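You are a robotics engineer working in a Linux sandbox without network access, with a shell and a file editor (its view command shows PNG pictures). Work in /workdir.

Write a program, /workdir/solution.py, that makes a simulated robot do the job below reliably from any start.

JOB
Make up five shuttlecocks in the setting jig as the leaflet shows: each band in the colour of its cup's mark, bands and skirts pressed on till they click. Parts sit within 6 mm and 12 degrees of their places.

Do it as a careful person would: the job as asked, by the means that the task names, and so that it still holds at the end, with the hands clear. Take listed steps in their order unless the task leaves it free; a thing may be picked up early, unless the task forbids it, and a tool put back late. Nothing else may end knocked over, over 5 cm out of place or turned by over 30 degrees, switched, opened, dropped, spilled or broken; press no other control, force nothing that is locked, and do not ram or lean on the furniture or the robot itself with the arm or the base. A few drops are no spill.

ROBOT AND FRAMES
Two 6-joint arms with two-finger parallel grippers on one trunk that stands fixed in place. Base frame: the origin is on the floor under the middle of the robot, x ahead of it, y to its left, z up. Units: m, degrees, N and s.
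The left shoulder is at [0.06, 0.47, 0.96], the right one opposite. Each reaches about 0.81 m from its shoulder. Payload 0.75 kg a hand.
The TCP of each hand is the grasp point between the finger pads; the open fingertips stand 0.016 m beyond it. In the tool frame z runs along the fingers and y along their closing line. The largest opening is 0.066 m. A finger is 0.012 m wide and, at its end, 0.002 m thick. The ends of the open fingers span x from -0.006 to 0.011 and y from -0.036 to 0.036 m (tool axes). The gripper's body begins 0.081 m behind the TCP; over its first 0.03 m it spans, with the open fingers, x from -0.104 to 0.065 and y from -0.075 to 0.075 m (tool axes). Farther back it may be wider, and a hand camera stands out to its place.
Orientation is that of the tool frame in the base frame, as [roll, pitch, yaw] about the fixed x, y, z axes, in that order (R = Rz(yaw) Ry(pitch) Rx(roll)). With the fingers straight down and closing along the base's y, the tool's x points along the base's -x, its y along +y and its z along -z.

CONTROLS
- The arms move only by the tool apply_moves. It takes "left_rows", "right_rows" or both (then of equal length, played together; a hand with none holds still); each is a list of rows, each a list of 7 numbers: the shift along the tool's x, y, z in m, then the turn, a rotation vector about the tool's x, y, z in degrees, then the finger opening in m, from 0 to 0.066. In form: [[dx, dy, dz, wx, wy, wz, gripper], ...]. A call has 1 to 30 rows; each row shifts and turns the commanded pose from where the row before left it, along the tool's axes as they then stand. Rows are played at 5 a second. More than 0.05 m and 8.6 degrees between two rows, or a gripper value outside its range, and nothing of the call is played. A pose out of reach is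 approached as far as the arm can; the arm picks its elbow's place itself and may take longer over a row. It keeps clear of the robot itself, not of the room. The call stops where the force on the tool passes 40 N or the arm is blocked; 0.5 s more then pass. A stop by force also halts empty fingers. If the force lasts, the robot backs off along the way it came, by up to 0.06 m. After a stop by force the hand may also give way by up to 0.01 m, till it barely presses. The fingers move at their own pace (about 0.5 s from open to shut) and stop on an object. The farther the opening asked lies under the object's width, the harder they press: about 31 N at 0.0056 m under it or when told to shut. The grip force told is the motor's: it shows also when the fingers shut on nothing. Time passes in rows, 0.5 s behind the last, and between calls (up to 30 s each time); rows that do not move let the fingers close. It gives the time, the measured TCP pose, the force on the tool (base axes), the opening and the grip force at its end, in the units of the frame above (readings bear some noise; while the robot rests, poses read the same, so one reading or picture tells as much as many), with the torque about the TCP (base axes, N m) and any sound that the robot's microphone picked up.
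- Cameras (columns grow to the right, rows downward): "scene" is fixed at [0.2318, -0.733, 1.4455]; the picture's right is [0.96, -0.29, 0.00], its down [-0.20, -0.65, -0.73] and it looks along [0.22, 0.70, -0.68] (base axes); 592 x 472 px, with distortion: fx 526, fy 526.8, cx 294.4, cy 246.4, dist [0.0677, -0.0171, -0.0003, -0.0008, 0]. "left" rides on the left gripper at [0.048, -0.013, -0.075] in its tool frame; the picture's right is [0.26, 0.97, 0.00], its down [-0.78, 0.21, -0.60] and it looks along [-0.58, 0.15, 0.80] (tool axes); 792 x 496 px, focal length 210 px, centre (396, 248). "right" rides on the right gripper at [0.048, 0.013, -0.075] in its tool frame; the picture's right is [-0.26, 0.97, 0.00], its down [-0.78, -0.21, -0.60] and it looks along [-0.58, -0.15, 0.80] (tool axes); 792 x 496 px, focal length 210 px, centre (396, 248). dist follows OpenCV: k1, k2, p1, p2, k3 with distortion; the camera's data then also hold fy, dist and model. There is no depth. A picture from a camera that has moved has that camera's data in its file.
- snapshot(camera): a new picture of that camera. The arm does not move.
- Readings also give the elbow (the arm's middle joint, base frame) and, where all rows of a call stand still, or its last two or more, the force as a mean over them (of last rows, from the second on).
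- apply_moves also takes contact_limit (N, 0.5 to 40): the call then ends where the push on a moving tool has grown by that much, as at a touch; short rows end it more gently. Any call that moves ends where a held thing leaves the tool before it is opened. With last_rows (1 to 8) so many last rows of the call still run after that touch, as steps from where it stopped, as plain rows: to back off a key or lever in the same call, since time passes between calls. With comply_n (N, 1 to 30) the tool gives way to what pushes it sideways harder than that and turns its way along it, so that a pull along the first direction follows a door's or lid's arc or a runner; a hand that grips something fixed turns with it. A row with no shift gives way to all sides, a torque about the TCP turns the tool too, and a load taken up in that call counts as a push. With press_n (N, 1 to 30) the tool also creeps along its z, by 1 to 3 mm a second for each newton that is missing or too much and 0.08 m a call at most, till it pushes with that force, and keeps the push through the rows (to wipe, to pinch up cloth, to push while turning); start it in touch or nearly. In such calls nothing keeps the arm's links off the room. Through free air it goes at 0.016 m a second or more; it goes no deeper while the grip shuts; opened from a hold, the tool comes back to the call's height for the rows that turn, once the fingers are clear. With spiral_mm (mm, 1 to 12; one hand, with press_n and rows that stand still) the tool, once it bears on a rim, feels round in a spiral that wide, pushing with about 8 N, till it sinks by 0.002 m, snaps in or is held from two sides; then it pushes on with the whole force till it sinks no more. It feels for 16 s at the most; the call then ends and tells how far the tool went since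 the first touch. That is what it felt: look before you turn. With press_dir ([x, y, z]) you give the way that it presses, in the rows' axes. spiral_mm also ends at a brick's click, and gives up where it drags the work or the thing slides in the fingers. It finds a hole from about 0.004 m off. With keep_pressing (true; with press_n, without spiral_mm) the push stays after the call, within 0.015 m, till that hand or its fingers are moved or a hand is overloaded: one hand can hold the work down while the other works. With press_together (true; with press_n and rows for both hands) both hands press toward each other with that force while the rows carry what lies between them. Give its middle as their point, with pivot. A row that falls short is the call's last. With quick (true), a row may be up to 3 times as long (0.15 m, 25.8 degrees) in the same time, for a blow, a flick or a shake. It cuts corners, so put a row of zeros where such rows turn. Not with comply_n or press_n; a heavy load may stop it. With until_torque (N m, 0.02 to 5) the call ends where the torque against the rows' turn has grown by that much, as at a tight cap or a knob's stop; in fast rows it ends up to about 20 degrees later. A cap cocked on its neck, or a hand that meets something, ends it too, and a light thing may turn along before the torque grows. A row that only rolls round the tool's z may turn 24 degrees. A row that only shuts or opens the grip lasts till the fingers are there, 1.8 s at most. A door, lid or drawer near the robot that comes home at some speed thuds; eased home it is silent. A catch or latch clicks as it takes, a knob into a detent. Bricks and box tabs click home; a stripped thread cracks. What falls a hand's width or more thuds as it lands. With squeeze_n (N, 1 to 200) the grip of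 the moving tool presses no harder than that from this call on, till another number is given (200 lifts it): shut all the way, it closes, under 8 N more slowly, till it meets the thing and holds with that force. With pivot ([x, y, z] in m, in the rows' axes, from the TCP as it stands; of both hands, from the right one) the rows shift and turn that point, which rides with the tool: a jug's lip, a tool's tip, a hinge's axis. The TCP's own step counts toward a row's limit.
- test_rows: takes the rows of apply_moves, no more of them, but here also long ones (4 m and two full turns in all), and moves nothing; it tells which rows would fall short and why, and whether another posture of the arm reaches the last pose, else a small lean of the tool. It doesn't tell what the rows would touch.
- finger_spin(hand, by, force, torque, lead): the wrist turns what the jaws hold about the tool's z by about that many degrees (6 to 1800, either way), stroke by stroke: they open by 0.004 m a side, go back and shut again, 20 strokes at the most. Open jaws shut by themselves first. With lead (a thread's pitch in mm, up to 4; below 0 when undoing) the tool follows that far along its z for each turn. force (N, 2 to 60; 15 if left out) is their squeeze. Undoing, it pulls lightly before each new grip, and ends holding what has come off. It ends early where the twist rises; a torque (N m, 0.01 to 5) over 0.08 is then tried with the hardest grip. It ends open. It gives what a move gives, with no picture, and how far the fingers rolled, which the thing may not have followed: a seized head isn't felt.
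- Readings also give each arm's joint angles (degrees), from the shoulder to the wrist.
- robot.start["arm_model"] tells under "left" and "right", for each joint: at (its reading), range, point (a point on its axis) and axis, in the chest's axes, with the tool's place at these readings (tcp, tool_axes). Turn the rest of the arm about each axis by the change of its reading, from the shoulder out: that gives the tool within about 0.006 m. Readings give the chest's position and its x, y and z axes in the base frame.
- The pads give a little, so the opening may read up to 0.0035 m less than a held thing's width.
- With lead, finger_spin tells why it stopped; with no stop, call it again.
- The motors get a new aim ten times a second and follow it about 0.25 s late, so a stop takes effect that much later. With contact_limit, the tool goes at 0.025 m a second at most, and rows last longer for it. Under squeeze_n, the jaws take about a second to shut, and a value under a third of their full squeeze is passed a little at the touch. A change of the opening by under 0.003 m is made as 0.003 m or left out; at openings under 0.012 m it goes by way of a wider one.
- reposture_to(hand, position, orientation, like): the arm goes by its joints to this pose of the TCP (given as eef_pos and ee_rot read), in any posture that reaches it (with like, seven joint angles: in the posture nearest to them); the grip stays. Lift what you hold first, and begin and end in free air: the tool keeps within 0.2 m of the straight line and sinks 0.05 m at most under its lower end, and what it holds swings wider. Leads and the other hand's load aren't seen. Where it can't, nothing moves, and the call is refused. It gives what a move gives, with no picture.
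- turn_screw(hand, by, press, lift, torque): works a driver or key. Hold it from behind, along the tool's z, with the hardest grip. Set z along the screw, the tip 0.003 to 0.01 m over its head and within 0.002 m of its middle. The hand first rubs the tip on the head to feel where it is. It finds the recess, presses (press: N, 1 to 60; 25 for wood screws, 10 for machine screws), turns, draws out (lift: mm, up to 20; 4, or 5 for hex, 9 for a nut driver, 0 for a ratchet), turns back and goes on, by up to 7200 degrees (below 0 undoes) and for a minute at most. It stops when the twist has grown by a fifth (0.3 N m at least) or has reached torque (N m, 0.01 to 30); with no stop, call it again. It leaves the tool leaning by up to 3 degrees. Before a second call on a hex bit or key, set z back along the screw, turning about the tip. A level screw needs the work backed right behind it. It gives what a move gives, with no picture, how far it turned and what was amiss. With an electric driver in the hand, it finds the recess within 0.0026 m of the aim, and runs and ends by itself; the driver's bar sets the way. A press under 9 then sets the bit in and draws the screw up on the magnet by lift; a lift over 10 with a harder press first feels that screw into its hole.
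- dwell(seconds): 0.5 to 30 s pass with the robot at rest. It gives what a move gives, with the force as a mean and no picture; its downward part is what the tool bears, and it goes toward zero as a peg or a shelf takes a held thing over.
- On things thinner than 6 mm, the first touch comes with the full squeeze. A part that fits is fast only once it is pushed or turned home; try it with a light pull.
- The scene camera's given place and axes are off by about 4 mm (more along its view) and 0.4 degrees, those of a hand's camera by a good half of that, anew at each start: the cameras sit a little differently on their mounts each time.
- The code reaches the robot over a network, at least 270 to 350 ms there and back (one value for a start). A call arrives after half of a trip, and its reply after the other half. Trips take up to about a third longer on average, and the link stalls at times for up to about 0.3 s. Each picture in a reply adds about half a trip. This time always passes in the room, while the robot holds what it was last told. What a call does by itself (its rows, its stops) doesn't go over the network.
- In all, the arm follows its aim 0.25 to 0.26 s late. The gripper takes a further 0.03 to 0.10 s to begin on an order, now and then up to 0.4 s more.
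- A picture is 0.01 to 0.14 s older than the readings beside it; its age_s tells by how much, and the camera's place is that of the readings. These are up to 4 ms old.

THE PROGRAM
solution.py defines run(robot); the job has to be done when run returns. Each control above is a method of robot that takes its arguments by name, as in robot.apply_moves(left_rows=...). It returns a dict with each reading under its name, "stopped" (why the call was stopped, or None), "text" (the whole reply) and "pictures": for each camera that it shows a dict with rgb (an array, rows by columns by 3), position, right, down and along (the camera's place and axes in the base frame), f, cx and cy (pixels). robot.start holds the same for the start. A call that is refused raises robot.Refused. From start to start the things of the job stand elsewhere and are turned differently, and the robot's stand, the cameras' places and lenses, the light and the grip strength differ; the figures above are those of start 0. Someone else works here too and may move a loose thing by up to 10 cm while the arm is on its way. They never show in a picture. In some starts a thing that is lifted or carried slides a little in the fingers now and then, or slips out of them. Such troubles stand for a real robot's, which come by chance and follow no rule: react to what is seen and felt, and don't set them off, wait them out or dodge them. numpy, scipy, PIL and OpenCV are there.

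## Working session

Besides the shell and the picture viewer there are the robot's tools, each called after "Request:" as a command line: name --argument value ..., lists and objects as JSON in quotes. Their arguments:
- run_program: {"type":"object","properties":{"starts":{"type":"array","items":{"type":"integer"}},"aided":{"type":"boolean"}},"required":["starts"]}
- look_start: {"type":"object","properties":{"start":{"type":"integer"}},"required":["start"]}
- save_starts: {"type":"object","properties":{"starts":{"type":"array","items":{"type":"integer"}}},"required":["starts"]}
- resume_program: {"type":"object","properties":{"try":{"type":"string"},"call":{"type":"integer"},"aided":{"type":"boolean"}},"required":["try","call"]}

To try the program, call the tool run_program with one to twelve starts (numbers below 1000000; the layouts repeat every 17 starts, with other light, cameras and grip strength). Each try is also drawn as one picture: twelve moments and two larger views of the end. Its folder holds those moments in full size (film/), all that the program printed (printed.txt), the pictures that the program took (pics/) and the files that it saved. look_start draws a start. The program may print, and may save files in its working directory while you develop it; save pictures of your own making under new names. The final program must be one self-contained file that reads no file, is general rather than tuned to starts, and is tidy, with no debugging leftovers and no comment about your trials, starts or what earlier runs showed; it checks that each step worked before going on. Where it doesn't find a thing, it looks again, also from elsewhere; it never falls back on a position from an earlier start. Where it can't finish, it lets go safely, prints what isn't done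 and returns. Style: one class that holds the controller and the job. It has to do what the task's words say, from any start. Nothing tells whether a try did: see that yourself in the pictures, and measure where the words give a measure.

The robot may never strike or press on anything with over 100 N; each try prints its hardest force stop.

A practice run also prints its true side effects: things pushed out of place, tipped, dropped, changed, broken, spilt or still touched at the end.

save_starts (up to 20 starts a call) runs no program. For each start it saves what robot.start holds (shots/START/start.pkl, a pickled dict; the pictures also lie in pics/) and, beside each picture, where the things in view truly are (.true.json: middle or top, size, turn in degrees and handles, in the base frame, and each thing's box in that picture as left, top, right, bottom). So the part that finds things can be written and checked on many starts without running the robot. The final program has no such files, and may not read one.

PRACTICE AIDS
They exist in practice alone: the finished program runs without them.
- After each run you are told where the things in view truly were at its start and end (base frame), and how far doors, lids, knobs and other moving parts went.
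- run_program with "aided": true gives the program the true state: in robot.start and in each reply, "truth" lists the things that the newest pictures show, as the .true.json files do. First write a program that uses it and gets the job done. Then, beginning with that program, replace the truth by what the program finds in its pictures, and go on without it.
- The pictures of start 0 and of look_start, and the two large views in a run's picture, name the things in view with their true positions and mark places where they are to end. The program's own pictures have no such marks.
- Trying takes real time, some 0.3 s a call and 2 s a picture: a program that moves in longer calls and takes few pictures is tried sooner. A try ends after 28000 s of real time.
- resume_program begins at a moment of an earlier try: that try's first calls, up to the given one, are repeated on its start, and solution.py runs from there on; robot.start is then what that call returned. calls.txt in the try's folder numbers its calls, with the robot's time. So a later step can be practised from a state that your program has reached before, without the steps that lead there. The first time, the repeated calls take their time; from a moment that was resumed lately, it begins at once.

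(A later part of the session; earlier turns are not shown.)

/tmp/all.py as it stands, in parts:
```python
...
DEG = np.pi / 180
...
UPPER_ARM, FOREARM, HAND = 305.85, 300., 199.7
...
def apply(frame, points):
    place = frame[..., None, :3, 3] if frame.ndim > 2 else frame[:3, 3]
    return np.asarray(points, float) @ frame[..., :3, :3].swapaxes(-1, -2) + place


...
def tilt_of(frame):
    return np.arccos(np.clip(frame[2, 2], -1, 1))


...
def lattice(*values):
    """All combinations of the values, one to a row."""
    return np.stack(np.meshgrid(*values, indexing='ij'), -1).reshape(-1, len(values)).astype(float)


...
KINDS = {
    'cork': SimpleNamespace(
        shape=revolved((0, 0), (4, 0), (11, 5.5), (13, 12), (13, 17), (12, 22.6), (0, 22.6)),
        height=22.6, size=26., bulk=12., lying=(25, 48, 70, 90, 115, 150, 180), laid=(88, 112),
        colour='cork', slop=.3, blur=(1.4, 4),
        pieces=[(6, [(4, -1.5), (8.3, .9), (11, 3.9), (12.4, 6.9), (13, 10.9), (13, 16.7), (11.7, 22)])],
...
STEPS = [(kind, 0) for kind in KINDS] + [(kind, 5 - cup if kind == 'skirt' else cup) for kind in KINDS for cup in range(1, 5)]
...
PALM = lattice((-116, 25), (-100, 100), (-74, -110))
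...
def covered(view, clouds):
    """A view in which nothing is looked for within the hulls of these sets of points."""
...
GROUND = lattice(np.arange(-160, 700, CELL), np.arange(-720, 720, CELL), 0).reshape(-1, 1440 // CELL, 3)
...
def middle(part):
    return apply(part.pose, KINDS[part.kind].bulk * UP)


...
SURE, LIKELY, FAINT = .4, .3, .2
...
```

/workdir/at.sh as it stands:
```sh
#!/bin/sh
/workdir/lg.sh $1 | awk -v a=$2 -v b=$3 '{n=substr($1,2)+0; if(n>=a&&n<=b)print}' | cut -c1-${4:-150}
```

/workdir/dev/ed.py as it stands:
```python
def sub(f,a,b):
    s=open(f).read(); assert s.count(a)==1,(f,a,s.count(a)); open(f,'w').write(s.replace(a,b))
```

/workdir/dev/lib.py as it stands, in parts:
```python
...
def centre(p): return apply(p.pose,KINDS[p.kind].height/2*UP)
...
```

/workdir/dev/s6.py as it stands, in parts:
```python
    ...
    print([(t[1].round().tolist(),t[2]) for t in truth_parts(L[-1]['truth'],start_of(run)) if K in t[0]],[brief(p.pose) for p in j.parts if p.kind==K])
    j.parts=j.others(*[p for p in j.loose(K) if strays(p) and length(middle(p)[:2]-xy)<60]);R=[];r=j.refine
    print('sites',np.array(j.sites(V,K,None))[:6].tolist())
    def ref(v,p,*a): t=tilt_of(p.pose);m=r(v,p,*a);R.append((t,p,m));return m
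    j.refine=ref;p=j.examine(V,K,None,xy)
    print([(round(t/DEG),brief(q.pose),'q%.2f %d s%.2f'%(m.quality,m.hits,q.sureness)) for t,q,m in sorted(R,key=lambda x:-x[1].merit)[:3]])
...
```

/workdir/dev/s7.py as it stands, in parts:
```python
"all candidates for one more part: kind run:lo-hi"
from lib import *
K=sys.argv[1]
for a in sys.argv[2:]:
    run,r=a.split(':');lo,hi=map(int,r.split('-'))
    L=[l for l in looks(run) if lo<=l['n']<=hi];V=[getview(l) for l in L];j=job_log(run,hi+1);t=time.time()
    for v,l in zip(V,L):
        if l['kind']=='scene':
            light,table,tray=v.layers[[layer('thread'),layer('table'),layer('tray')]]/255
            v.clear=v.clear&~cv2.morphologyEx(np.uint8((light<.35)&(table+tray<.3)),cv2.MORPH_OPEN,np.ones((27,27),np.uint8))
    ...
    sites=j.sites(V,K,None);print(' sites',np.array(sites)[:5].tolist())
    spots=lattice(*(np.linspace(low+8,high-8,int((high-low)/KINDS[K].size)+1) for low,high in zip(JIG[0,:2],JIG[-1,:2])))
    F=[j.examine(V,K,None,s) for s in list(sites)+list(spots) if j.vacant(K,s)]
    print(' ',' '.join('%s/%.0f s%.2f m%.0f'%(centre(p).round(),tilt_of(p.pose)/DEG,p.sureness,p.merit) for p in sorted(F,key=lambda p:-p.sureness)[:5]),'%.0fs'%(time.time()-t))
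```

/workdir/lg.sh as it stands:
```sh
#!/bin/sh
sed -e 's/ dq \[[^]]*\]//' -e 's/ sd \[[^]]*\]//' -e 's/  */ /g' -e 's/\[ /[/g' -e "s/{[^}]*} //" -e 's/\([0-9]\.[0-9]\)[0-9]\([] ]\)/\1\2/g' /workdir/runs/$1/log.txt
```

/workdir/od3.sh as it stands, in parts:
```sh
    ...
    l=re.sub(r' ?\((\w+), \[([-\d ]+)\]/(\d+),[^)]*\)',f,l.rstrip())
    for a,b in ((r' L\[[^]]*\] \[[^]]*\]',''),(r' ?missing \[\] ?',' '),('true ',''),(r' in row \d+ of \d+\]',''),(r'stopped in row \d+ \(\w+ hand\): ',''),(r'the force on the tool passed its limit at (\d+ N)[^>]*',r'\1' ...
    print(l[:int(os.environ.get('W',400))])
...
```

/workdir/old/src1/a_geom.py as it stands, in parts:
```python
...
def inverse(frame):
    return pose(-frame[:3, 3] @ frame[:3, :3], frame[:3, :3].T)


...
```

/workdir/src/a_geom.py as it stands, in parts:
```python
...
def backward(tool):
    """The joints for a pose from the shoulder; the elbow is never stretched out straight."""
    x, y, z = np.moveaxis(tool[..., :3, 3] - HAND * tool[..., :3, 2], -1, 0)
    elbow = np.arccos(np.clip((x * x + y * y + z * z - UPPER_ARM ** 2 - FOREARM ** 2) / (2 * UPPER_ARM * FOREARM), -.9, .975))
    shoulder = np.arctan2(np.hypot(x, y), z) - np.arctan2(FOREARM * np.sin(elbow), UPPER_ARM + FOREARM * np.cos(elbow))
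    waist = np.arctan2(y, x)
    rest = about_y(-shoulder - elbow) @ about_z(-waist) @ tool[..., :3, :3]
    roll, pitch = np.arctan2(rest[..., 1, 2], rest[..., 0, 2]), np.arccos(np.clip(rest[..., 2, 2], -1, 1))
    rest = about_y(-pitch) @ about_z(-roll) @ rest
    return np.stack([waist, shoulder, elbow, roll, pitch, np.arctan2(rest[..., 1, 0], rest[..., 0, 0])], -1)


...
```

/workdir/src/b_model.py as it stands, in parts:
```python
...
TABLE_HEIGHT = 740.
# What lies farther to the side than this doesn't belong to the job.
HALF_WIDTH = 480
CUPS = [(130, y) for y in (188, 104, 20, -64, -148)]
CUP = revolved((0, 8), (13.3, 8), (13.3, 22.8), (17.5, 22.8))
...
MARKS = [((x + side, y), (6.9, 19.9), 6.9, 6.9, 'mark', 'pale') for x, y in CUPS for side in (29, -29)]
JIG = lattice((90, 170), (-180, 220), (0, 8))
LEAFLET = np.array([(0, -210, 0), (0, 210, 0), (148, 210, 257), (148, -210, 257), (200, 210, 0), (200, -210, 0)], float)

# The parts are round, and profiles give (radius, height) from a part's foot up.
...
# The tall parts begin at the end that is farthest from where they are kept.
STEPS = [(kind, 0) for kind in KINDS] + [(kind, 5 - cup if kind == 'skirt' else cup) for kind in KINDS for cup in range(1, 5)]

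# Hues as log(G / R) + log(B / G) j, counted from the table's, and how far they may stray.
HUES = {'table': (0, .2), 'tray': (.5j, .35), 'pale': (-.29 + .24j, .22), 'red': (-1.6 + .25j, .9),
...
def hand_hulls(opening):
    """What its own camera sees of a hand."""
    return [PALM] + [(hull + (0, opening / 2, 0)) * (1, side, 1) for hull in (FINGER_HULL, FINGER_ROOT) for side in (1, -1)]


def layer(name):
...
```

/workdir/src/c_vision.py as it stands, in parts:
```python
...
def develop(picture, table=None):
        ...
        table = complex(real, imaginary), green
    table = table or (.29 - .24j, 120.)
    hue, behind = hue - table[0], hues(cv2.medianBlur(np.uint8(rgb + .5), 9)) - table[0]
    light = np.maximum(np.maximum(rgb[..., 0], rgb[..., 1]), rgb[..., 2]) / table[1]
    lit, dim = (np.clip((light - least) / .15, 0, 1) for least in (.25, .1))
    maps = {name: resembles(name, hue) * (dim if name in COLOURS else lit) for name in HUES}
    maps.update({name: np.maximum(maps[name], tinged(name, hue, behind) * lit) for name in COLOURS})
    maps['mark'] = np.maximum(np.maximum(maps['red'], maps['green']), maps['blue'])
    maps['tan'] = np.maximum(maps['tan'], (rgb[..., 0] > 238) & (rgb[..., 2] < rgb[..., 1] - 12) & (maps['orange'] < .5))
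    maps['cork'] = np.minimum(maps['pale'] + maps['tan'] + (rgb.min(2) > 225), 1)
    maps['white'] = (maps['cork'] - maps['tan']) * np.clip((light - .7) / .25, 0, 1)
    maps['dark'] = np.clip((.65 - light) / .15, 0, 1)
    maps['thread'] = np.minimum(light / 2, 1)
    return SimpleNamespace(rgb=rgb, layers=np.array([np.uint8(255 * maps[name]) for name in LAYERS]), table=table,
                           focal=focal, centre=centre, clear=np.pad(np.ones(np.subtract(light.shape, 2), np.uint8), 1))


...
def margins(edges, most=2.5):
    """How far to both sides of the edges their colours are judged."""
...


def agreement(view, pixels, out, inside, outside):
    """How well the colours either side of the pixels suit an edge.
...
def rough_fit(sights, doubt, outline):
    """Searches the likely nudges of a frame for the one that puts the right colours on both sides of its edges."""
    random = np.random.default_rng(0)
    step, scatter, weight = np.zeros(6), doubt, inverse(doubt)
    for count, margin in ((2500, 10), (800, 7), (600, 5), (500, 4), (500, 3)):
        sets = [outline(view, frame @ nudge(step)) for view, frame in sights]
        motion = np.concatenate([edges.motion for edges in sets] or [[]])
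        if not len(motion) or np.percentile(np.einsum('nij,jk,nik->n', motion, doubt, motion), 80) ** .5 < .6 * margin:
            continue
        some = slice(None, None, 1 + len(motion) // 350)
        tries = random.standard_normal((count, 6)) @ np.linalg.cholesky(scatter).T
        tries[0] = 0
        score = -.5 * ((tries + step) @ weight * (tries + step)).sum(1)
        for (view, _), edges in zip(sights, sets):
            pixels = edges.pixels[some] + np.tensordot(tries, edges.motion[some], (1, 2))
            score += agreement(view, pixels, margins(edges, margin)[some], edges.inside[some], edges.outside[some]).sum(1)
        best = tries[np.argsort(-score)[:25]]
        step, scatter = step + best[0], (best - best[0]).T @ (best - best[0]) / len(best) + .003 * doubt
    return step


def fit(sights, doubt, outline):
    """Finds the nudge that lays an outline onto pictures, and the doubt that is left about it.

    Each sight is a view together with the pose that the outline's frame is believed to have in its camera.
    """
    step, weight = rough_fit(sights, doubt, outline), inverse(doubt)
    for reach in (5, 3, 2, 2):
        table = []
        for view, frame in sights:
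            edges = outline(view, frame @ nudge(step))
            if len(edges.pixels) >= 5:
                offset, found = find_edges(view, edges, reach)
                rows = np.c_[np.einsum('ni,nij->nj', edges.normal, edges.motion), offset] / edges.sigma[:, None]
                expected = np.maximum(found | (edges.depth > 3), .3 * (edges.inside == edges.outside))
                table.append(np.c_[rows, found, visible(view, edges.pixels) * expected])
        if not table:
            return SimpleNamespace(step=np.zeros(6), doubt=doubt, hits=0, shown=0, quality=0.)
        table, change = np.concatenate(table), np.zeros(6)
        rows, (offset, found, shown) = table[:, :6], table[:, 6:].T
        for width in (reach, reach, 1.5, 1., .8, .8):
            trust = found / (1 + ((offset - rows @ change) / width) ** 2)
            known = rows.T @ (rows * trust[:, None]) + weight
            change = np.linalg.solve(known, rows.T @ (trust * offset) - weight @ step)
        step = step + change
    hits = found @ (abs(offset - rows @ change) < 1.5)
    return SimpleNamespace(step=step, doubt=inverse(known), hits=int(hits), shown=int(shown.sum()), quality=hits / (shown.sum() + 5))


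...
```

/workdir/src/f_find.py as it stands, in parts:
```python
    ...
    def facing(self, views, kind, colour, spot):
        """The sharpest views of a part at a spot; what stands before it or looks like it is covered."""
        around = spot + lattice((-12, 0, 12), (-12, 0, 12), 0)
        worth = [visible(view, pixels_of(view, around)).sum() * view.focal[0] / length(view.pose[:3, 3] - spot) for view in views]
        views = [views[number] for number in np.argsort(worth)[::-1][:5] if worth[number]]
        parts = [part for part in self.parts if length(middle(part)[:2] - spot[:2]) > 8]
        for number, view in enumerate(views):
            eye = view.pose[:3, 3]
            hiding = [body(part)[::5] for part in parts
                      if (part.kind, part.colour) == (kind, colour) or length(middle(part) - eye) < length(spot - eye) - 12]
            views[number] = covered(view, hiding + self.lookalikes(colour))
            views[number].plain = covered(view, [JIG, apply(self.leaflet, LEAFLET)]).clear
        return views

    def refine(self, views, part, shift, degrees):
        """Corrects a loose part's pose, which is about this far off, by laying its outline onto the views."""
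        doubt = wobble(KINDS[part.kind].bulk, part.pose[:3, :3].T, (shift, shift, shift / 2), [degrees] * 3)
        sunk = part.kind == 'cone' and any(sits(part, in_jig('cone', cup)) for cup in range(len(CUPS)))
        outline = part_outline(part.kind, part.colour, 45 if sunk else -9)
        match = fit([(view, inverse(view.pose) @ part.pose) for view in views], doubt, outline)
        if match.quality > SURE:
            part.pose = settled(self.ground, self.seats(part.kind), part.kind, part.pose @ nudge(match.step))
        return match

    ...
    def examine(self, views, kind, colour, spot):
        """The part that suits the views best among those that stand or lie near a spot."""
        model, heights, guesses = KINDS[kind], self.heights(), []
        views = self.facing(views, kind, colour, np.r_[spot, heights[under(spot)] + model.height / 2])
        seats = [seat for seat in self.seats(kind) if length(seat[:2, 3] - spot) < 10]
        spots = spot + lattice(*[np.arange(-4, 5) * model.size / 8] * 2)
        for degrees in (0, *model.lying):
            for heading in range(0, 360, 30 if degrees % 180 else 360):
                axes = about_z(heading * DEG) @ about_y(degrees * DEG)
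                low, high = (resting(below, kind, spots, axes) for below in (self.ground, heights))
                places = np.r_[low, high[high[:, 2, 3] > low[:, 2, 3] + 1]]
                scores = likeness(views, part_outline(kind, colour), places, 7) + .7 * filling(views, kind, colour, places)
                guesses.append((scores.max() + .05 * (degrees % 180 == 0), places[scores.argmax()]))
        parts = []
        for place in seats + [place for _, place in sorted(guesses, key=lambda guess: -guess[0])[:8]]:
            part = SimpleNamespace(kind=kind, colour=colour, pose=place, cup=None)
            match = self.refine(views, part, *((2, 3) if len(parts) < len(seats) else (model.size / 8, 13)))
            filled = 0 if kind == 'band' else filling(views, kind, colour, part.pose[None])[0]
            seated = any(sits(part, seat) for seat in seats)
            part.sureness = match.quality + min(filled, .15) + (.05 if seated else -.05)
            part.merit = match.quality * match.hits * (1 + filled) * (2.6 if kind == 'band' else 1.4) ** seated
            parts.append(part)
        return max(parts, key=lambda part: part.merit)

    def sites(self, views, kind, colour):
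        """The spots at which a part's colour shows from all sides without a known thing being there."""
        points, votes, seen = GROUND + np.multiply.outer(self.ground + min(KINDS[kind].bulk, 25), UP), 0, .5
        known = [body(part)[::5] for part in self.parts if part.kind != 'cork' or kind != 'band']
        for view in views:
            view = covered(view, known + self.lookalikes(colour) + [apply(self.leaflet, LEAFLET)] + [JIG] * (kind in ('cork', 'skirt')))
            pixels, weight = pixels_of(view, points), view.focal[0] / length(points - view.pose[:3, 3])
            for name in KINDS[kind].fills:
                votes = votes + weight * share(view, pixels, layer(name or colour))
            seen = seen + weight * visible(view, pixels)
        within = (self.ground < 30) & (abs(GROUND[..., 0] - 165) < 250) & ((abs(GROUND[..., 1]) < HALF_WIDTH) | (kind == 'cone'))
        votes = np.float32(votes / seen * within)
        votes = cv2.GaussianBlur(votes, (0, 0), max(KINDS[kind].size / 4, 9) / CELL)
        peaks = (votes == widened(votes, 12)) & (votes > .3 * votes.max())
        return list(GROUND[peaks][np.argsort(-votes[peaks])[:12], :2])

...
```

View /workdir/pics/a.png

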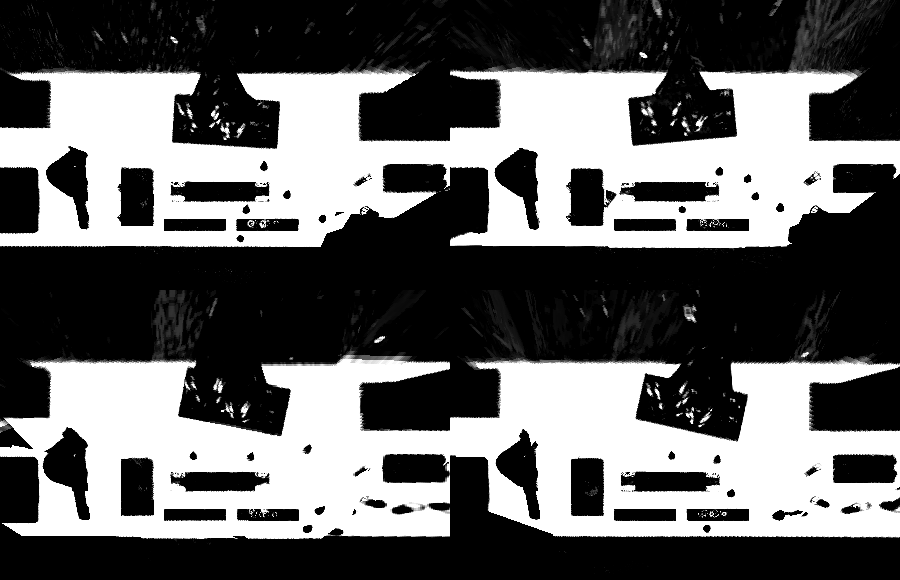

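```bash
cd /workdir/dev && export OMP_NUM_THREADS=1 && python - <<'E'
from ed import sub
sub('../src/b_model.py',"""JIG = lattice((90, 170), (-180, 220), (0, 8))
""","""JIG = lattice((90, 170), (-180, 220), (0, 8))
FLOOR = lattice(NEAR_EDGE - np.arange(0, 500, 50), np.arange(-900, 901, 50), 0)
""")
sub('../src/b_model.py',"""# What lies farther to the side than this doesn't belong to the job.
HALF_WIDTH = 480
""","""# The job's things lie between the table's edge and the end of the arms' reach, and no farther to the side than this.
NEAR_EDGE, FAR_END, HALF_WIDTH = -85, 415, 480
""")
sub('../src/f_find.py',"""[JIG] * (kind in ('cork', 'skirt')))""","""[JIG, FLOOR] * (kind in ('cork', 'skirt')))""")
sub('../src/f_find.py',"""covered(view, [JIG, apply(self.leaflet, LEAFLET)]).clear""","""covered(view, [JIG, FLOOR, apply(self.leaflet, LEAFLET)]).clear""")
sub('../src/f_find.py',"""        within = (self.ground < 30) & (abs(GROUND[..., 0] - 165) < 250) & ((abs(GROUND[..., 1]) < HALF_WIDTH) | (kind == 'cone'))
""","""        x, y, _ = np.moveaxis(GROUND, -1, 0)
        within = (self.ground < 30) & (x > NEAR_EDGE) & (x < FAR_END) & ((abs(y) < HALF_WIDTH) | (kind == 'cone'))
""")
sub('../src/f_find.py',"""            part.sureness = match.quality + min(filled, .15) + (.05 if seated else -.05)
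""","""            part.sureness = match.quality * (middle(part)[0] > NEAR_EDGE) + min(filled, .15) + (.05 if seated else -.05)
""")
sub('s7.py',"""    F=[j.examine""","""    r=j.refine
    def ref(v,p,*a): m=r(v,p,*a);p.hits=m.hits;return m
    j.refine=ref
    F=[j.examine""")
sub('s7.py',"""m%.0f'%(centre(p).round(),tilt_of(p.pose)/DEG,p.sureness,p.merit)""","""m%.0f h%d'%(centre(p).round(),tilt_of(p.pose)/DEG,p.sureness,p.merit,p.hits)""")
E
(python s7.py skirt 031_start150:1871-1944 031_start150:1995-2074 031_start150:2225-2292 031_start154:879-934 031_start154:1144-1199 > /tmp/o1 2>&1 & python s7.py skirt 031_start151:447-509 031_start162:167-240 031_start162:553-626 031_start162:1155-1229 > /tmp/o2 2>&1;  wait); cat /tmp/o1 /tmp/o2 | tr -s ' ' | grep -v sites
```

```text
031_start150:1871-1944 truth {(139.0, 61.0, 28.0, 72)}
 [138. 62. 29.]/72 s0.32 m130 h342 [143. 198. 44.]/72 s0.12 m13 h61 [138. 62. 35.]/50 s0.12 m106 h348 [138. 50. 41.]/72 s0.10 m83 h288 [147. 198. 44.]/72 s0.05 m10 h59 68s
031_start150:1995-2074 truth {(133.0, 62.0, 28.0, 73)}
 [133. 62. 28.]/72 s0.32 m157 h404 [131. 62. 29.]/72 s0.27 m132 h367 [133. 59. 32.]/72 s0.27 m144 h404 [136. 199. 56.]/95 s0.05 m13 h84 [131. 148. 29.]/72 s0.04 m23 h118 67s
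031_start150:2225-2292 truth {(133.0, 62.0, 28.0, 73)}
 [133. 62. 28.]/71 s0.34 m128 h317 [133. 62. 28.]/71 s0.33 m122 h307 [141. 43. 44.]/72 s0.17 m24 h95 [140. 197. 47.]/50 s0.12 m13 h59 [140. 50. 39.]/50 s0.10 m25 h121 59s
031_start154:879-934 truth set()
 [214. 209. 34.]/0 s0.63 m155 h232 [198. 204. 33.]/20 s0.08 m28 h118 [330. 13. 78.]/72 s0.06 m9 h58 [135. 194. 49.]/50 s0.05 m12 h81 [131. 148. 29.]/72 s0.00 m20 h116 50s
031_start154:1144-1199 truth {(214.0, 210.0, 34.0, 0)}
 [215. 210. 34.]/0 s0.64 m157 h234 [133. -10. 39.]/50 s0.14 m16 h74 [120. -40. 42.]/95 s0.11 m28 h141 [ 123. -138. 44.]/72 s0.10 m20 h103 [ 113. -151. 44.]/72 s0.09 m22 h102 53s
031_start151:447-509 truth set()
 [131. 140. 35.]/72 s0.15 m29 h144 [121. 202. 45.]/50 s0.12 m17 h81 [132. 142. 32.]/72 s0.11 m25 h145 [122. 148. 32.]/72 s0.11 m16 h112 [125. 202. 46.]/50 s0.10 m19 h97 54s
031_start162:167-240 truth {(87.0, 276.0, 28.0, 84), (99.0, 263.0, 27.0, 83)}
 [ 86. 276. 27.]/83 s0.55 m196 h362 [ 87. 276. 28.]/83 s0.52 m107 h220 [106. 260. 34.]/95 s0.28 m50 h168 [131. -22. 29.]/72 s0.03 m26 h169 [131. 148. 29.]/72 s0.01 m23 h160 48s
031_start162:553-626 truth {(87.0, 276.0, 28.0, 84), (99.0, 263.0, 27.0, 83)}
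 [ 84. 281. 33.]/72 s0.22 m27 h111 [113. 159. 42.]/95 s0.21 m56 h188 [114. 199. 44.]/72 s0.15 m18 h87 [112. 197. 44.]/72 s0.15 m18 h81 [128. 142. 32.]/72 s0.13 m32 h154 62s
031_start162:1155-1229 truth {(87.0, 276.0, 28.0, 84), (99.0, 263.0, 27.0, 83)}
 [113. 159. 42.]/95 s0.21 m51 h177 [114. 199. 44.]/72 s0.19 m17 h79 [113. 32. 46.]/95 s0.19 m48 h185 [126. 142. 32.]/72 s0.12 m27 h141 [123. 13. 44.]/72 s0.10 m21 h101 60s
```

```bash
cd /workdir/dev && export OMP_NUM_THREADS=1 && python - <<'E'
from ed import sub
sub('../src/f_find.py',"""            part.sureness = match.quality * (middle(part)[0] > NEAR_EDGE) + min(filled, .15) + (.05 if seated else -.05)
""","""            part.sureness = (match.quality * (middle(part)[0] > NEAR_EDGE) + min(filled, .15)
                             + (.05 if seated else -.05) + .13 * (kind == 'skirt'))
""")
sub('../src/f_find.py',"        if match.quality > SURE:\n            part.pose = settled","        if match.quality > LIKELY:\n            part.pose = settled")
E
cat i1.py; cd ..; awk 'length>120{print FILENAME":"FNR": "length}' src/*.py | tr '\n' ' ' | sed 's/src\///g; s/\.py//g'
```

```text
"initial surveys offline: stock against truth"
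from lib import *
from multiprocessing import Pool
def one(run):
    t=open(f'/workdir/runs/{run}/log.txt').read();hi=int(re.findall(r'\[(\d+)\] STOCK',t)[0]);L=[l for l in surveyed(run) if l['n']<=hi];V=[getview(l) for l in L]
    j=job_log(run,hi+1);j.parts=[];t=time.time();j.take_stock(V,[])
    T=sum([truth_parts(l['truth'],start_of(run)) for l in L],[]);o=''
    for p in j.parts:
        nm,c,tilt=min([x for x in T if p.kind in x[0]],key=lambda x:length(x[1]-centre(p)),default=('',centre(p),0));e=length(c-centre(p))
        if (strays(p) and p.kind!='cone') or tilt_of(p.pose)>0 or (3<e<20) or (e<20 and tilt>6): o+=' (%s %s e%.1f t%d)'%(p.kind,brief(p.pose),e,tilt)
    return '%s L%d miss %s min %.2f %.0fs'%(run[:3]+run[9:],start_of(run)%17,list(j.missing()),min(p.sureness for p in j.parts),time.time()-t)+o
with Pool(2) as P: print('\n'.join(P.map(one,[r for r in sorted(os.listdir('/workdir/runs')) if any(r.startswith(a) for a in sys.argv[1:]) and os.path.exists(f'/workdir/runs/{r}/log.pkl')],1)))
a_geom:116: 126 b_model:89: 126 b_model:120: 124 c_vision:46: 121 c_vision:143: 126 c_vision:193: 122 c_vision:224: 133 c_vision:249: 122 c_vision:250: 125 c_vision:270: 125 c_vision:281: 121 d_plan:112: 122 d_plan:118: 123 e_core:5: 121 e_core:37: 134 e_core:38: 131 e_core:39: 133 e_core:64: 121 e_core:182: 121 e_core:202: 124 e_core:248: 121 e_core:253: 124 f_find:11: 133 f_find:47: 123 f_find:99: 138 f_find:115: 130 f_find:121: 124 f_find:151: 123 f_find:170: 143 f_find:191: 126 f_find:211: 127 g_route:42: 122 g_route:71: 159 h_work:40: 126 h_work:123: 126 
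```

```bash
cd /workdir && ./at.sh 031_start154 280 292 260; grep -h "passed its limit" runs/02[3-9]*/log.txt runs/03*/log.txt | wc -l; grep -B2 "passed its limit" runs/02[3-9]*/log.txt runs/03*/log.txt | sed 's/runs\///; s/\/log.txt//; s/the force on the tool passed its limit//; s/stopped in row//' | tr -s ' ' | cut -c1-170 | grep -v '^--' | head -70
```

```text
[280] look l cone put innov [0. 0.1 0. ] [0. -0. 0.] 312 0.93
[280] refine cone [130. 188. 42.]/0 step [-0.6 0. 1. ] [0.3 -1.5] q 0.87/33 true [0. 0. -0.8]/0
[280] PUT ok true [0. 0. -0.8]/0
[280] PICK left cork [0. 168. 6.]/0 grasp 8 q [-52. 42. 92. -1. 38. 7.]
[281] go l at [1.6 166.8 104.4] err [0.5 0.7 -0.6] top 145 w 38.2
[282] look l cork pick innov [0.1 -0.2 0. ] [0. 0. -0.] 254 0.75
[282] refine cork [0. 168. 6.]/0 step [-0.2 0.6 -0.4] [1.7 0.4] q 0.93/132 true [0. 0. -0.3]/0
[283] go l at [1.7 166.8 50.6] err [0.7 0.8 0.1] top 104 w 38.2
[284] look l cork pick innov [-0. -0.2 0.1] [-0. -0. 0.] 220 0.64
[284] refine cork [0. 168. 6.]/0 step [-0.6 0.6 0.7] [0.7 0.4] q 0.97/181 true [0. 0. -0.3]/0
[285] go l at [1. 167.3 42. ] err [-0.2 0.6 -0.3] top 51 w 38.2
[286] push 0 z 38.4 err [-1.6 0.7 -1.6] F [-7. 1. 3.] w 38.2
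[287] push 0 z 39.0 err [0.5 -0. -0.3] F [-5. -0. -3.] w 38.2
[288] TEXT STOP ['stopped in row 1 (left hand): the force on the tool passed its limit at 40 N (the readings are from after the stop); the commanded pose is now the measured one']
[288] grip l 0 w 23.8 32.0 at [0.8 166.3 39.5]
[288] PICK FAILED
[289] grip l 36 w 35.6 0.1 at [0.8 166.3 39.5]
[290] go l at [3. 162.7 97.4] err [4.2 -0.6 7.9] top 90 w 35.6
[291] SURVEY
[292] go l at [48.2 451.7 230.2] err [0. 0.5 0.5] top 230 w 35.6
24
023_start77-[644] go l at [134.7 266.2 115.8] err [-0.2 0.1 0.8] top 227 w 65.9
023_start77-[645] look l near innov [ 0. -0.1 -0.3] [ 0. -0. 0.] 188 0.90
023_start77:[646] TEXT STOP ['heard: snap', ' 13 (left hand): at 40 N (the readings are from after the stop); the commanded pose is now the measured one']
024_start109-[478] look r cork pick innov [-0.9 -0.3 -0.2] [-0. 0.1 -0.2] 148 0.47
024_start109-[478] refine cork [ 0.6 21.4 6.2]/6 step [ 0.3 -0.2 -0.1] [-1.4 -0.5] q 0.94/168 
024_start109:[479] TEXT STOP [' 4 (right hand): at 40 N (the readings are from after the stop); the commanded pose is now the measured one']
028_start120-[180] push 21 z 46.3 err [-2.7 -1.3 1.4] F [-9. -2. 32.] w 23.0
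028_start120-[181] push 24 z 46.3 err [-2.7 -1.4 1.4] F [-10. -1. 35.] w 23.0
028_start120:[182] TEXT STOP [' 6 (right hand): at 45 N (the readings are from after the stop); the commanded pose is now the measured one']
028_start120-[240] push 30 z 46.6 err [-1.4 -1.2 1.1] F [-14. -0. 35.] w 24.1
028_start120-[241] push 33 z 46.6 err [-1.6 -1.3 1.4] F [ 5. -1. 39.] w 24.1
028_start120:[242] TEXT STOP [' 4 (right hand): at 40 N (the readings are from after the stop); the commanded pose is now the measured one']
028_start122-[248] push 24 z 46.2 err [0.8 0.1 1.4] F [-2. 1. 30.] w 23.3
028_start122-[249] push 27 z 46.0 err [1.1 0. 1.2] F [19. 0. 35.] w 23.3
028_start122:[250] TEXT STOP [' 5 (left hand): at 42 N (the readings are from after the stop); the commanded pose is now the measured one']
028_start122-[308] push 24 z 46.4 err [0.3 0.6 1.3] F [ 0. 0. 27.] w 23.3
028_start122-[309] push 27 z 46.0 err [0.3 0.5 1. ] F [12. 1. 32.] w 23.3
028_start122:[310] TEXT STOP [' 5 (left hand): at 42 N (the readings are from after the stop); the commanded pose is now the measured one']
028_start122-[440] push 24 z 46.8 err [1. 0.3 1.4] F [ 4. 0. 26.] w 22.6
028_start122-[441] push 27 z 46.7 err [1.2 0.4 1.3] F [21. 0. 31.] w 22.6
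028_start122:[442] TEXT STOP [' 3 (left hand): at 40 N (the readings are from after the stop); the commanded pose is now the measured one']
028_start122-[502] push 21 z 46.8 err [ 0.2 -0.2 1.2] F [16. -0. 26.] w 23.3
028_start122-[503] push 24 z 46.8 err [ 0.1 -0.4 1.4] F [-6. 2. 27.] w 23.3
028_start122:[504] TEXT STOP [' 6 (left hand): at 40 N (the readings are from after the stop); the commanded pose is now the measured one']
028_start122-[598] push 24 z 47.0 err [0.2 0. 1.3] F [ 5. 1. 28.] w 22.9
028_start122-[599] push 27 z 46.8 err [0.2 0.1 1.2] F [ 6. 0. 32.] w 22.9
028_start122:[600] TEXT STOP [' 7 (left hand): at 40 N (the readings are from after the stop); the commanded pose is now the measured one']
029_start136-[822] push 21 z 46.5 err [-1.5 0.1 1.3] F [-6. 1. 29.] w 23.4
029_start136-[823] push 24 z 46.4 err [-1.5 0. 1.3] F [-12. 0. 33.] w 23.4
029_start136:[824] TEXT STOP [' 7 (right hand): at 41 N (the readings are from after the stop); the commanded pose is now the measured one']
029_start136-[1239] push 21 z 41.6 err [-0.4 0.3 1.3] F [-18. 0. 27.] w 25.8
029_start136-[1240] push 24 z 41.6 err [-0.4 0.3 1.4] F [-7. -0. 29.] w 25.8
029_start136:[1241] TEXT STOP [' 6 (left hand): at 41 N (the readings are from after the stop); the commanded pose is now the measured one']
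030_start140-[376] push 0 z 87.3 err [-0.3 0. 2.5] F [-1. 1. 8.] w 38.1
030_start140-[377] push 0 z 87.1 err [-0.1 -0. 2.3] F [-5. 1. 9.] w 38.1
030_start140:[378] TEXT STOP [' 20 (left hand): at 40 N (the readings are from after the stop); the commanded pose is now the measured one']
030_start140-[483] go r at [122.2 183.3 50.5] err [ 0.2 0.6 -0.8] top 51 w 25.5
030_start140-[483] PUT None [ 59. -102. 12.5]/74 q [26. 61. 71. 42. 72. 48.]
030_start140:[485] TEXT STOP [' 16 (right hand): at 40 N (the readings are from after the stop); the commanded pose is now the measured one']
030_start140-[964] push 0 z 74.8 err [1.7 0.7 2.4] F [7. 0. 7.] w 42.0
030_start140-[965] push 0 z 74.8 err [1.7 0.7 2.5] F [7. 0. 7.] w 42.0
030_start140:[966] TEXT STOP [' 17 (left hand): at 40 N (the readings are from after the stop); the commanded pose is now the measured one']
030_start140-[1194] grip l 0 w 0.0 26.4 at [ -6. -74.3 52.1]
030_start140-[1194] PICK FAILED
030_start140:[1195] TEXT STOP [' 1 (left hand): at 40 N (the readings are from after the stop); the commanded pose is now the measured one']
030_start140-[2221] look r band pick innov [ 0.1 -0.2 0.2] [-0. -0.1 0. ] 268 0.85
030_start140-[2221] refine band [ 57.1 -248.6 11.7]/68 step [ 1.2 1.6 -0.7] [ 0.3 -24.6] q 0.59/51 true [0.8 0.9 1.6]/90
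030_start140:[2222] TEXT STOP [' 23 (right hand): at 40 N (the readings are from after the stop); the commanded pose is now the measured one']
030_start141-[645] look l cork pick innov [ 0.2 -0.2 -0. ] [-0.1 -0. 0.1] 71 0.35
030_start141-[645] refine cork [ 18.4 396.5 30. ]/161 step [ 1.5 1.6 -0.2] [ 0.2 -1.3] q 0.36/45 
030_start141:[646] TEXT STOP [' 17 (left hand): at 42 N (the readings are from after the stop); the commanded pose is now the measured one']
030_start141-[931] look l band pick innov [ 0. -0.2 -0.8] [-0. 0. -0.] 246 0.77
030_start141-[931] refine band [ 0. -74. 16.]/0 step [ 0. -0.1 -0.2] [-3.3 -1.4] q 0.86/59 true [0. 0. 0.1]/0
030_start141:[932] TEXT STOP [' 16 (left hand): at 40 N (the readings are from after the stop); the commanded pose is now the measured one']
030_start144-[901] push 21 z 40.9 err [-0.8 -0.6 1.3] F [-1. 0. 28.] w 25.8
030_start144-[902] push 24 z 40.9 err [-0.8 -0.8 1.4] F [14. -0. 35.] w 25.8
030_start144:[903] TEXT STOP [' 6 (right hand): at 40 N (the readings are from after the stop); the commanded pose is now the measured one']
030_start144-[1022] go r at [120.2 22. 44.9] err [-0.9 -0.1 0.6] top 62 w 37.7
030_start144-[1023] push 0 z 42.8 err [-0.1 -0.5 0.4] F [-7. 1. 4.] w 37.7
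030_start144:[1024] TEXT STOP [' 1 (right hand): at 178 N (the readings are from after the stop); the commanded pose is now the measured one']
030_start147-[465] push 0 z 75.7 err [1.5 0.6 2.5] F [ 9. -0. 9.] w 42.0
030_start147-[466] push 0 z 75.6 err [1.5 0.5 2.4] F [8. 1. 9.] w 42.0
030_start147:[467] TEXT STOP [' 21 (left hand): at 40 N (the readings are from after the stop); the commanded pose is now the measured one']
030_start149-[550] push 0 z 79.1 err [0.9 0.2 2.5] F [ 8. 0. 12.] w 42.3
030_start149-[551] push 0 z 79.1 err [0.9 0.2 2.5] F [ 8. 0. 11.] w 42.3
030_start149:[552] TEXT STOP [' 19 (left hand): at 43 N (the readings are from after the stop); the commanded pose is now the measured one']
031_start154-[286] push 0 z 38.4 err [-1.6 0.7 -1.6] F [-7. 1. 3.] w 38.2
031_start154-[287] push 0 z 39.0 err [ 0.5 -0. -0.3] F [-5. -0. -3.] w 38.2
031_start154:[288] TEXT STOP [' 1 (left hand): at 40 N (the readings are from after the stop); the commanded pose is now the measured one']
031_start162-[951] push 0 z 33.1 err [-0.5 0.6 0.3] F [-6. -0. 1.] w 38.0
```

```bash
cd /workdir && cp -r src old/src_031b && cd dev && export OMP_NUM_THREADS=1 && python - <<'E'
from ed import sub
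A,B,C,D,E,F,G,H=['../src/'+n+'.py' for n in 'a_geom b_model c_vision d_plan e_core f_find g_route h_work'.split()]
sub(A,"""    elbow = np.arccos(np.clip((x * x + y * y + z * z - UPPER_ARM ** 2 - FOREARM ** 2) / (2 * UPPER_ARM * FOREARM), -.9, .975))
""","""    cosine = (x * x + y * y + z * z - UPPER_ARM ** 2 - FOREARM ** 2) / (2 * UPPER_ARM * FOREARM)
    elbow = np.arccos(np.clip(cosine, -.9, .975))
""")
sub(B,"""STEPS = [(kind, 0) for kind in KINDS] + [(kind, 5 - cup if kind == 'skirt' else cup) for kind in KINDS for cup in range(1, 5)]
""","""STEPS = [(kind, 0) for kind in KINDS]
STEPS += [(kind, 5 - cup if kind == 'skirt' else cup) for kind in KINDS for cup in range(1, 5)]
""")
sub(B,"""    return [PALM] + [(hull + (0, opening / 2, 0)) * (1, side, 1) for hull in (FINGER_HULL, FINGER_ROOT) for side in (1, -1)]
""","""    return [PALM] + [(hull + (0, opening / 2, 0)) * (1, side, 1)
                     for hull in (FINGER_HULL, FINGER_ROOT) for side in (1, -1)]
""")
sub(C,"""    maps['tan'] = np.maximum(maps['tan'], (rgb[..., 0] > 238) & (rgb[..., 2] < rgb[..., 1] - 12) & (maps['orange'] < .5))
""","""    warm_glare = (rgb[..., 0] > 238) & (rgb[..., 2] < rgb[..., 1] - 12)
    maps['tan'] = np.maximum(maps['tan'], warm_glare & (maps['orange'] < .5))
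""")
sub(C,"""            score += agreement(view, pixels, margins(edges, margin)[some], edges.inside[some], edges.outside[some]).sum(1)
""","""            out = margins(edges, margin)[some]
            score += agreement(view, pixels, out, edges.inside[some], edges.outside[some]).sum(1)
""")
sub(C,"""    hits = found @ (abs(offset - rows @ change) < 1.5)
    return SimpleNamespace(step=step, doubt=inverse(known), hits=int(hits), shown=int(shown.sum()), quality=hits / (shown.sum() + 5))
""","""    hits, shown = found @ (abs(offset - rows @ change) < 1.5), shown.sum()
    return SimpleNamespace(step=step, doubt=inverse(known), hits=int(hits), shown=int(shown), quality=hits / (shown + 5))
""")
E
cd ..; awk 'length>120{print FILENAME":"FNR": "$0}' src/c_vision.py src/d_plan.py
```

```text
src/c_vision.py:144:     return np.select([inside == layer('thread'), lines, bright], [thread, band, cork], inner * outer) * (within * without > 0)
src/c_vision.py:226:     return SimpleNamespace(step=step, doubt=inverse(known), hits=int(hits), shown=int(shown), quality=hits / (shown + 5))
src/c_vision.py:251:             pixels, sight = project(view, apply(inverse(view.pose) @ places, points)), view.pose[:3, 3] - places[0, :3, 3]
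src/c_vision.py:252:             weight = view.focal[0] / length(sight) * ((outward @ (unit(sight) @ places[0, :3, :3]) > .15) | (kind != 'cork'))
src/c_vision.py:272:         return edge_set(view, frame, apply(inverse(tool), points), np.cross(out, UP) @ tool[:3, :3], table[:, 7].astype(int),
src/c_vision.py:283:     return lambda view, frame: edge_set(view, frame, np.array(points), np.array(along), layer('dark'), layer('not dark'))
src/d_plan.py:112:     They meet it at a height of its axis, at a depth along the tool, and come in from aside; held is its pose in the tool.
src/d_plan.py:118:                            price=extra + min((degrees / 30) ** 2, 1.1 + abs(degrees) / 100), steep=abs(degrees) > steepest)
```

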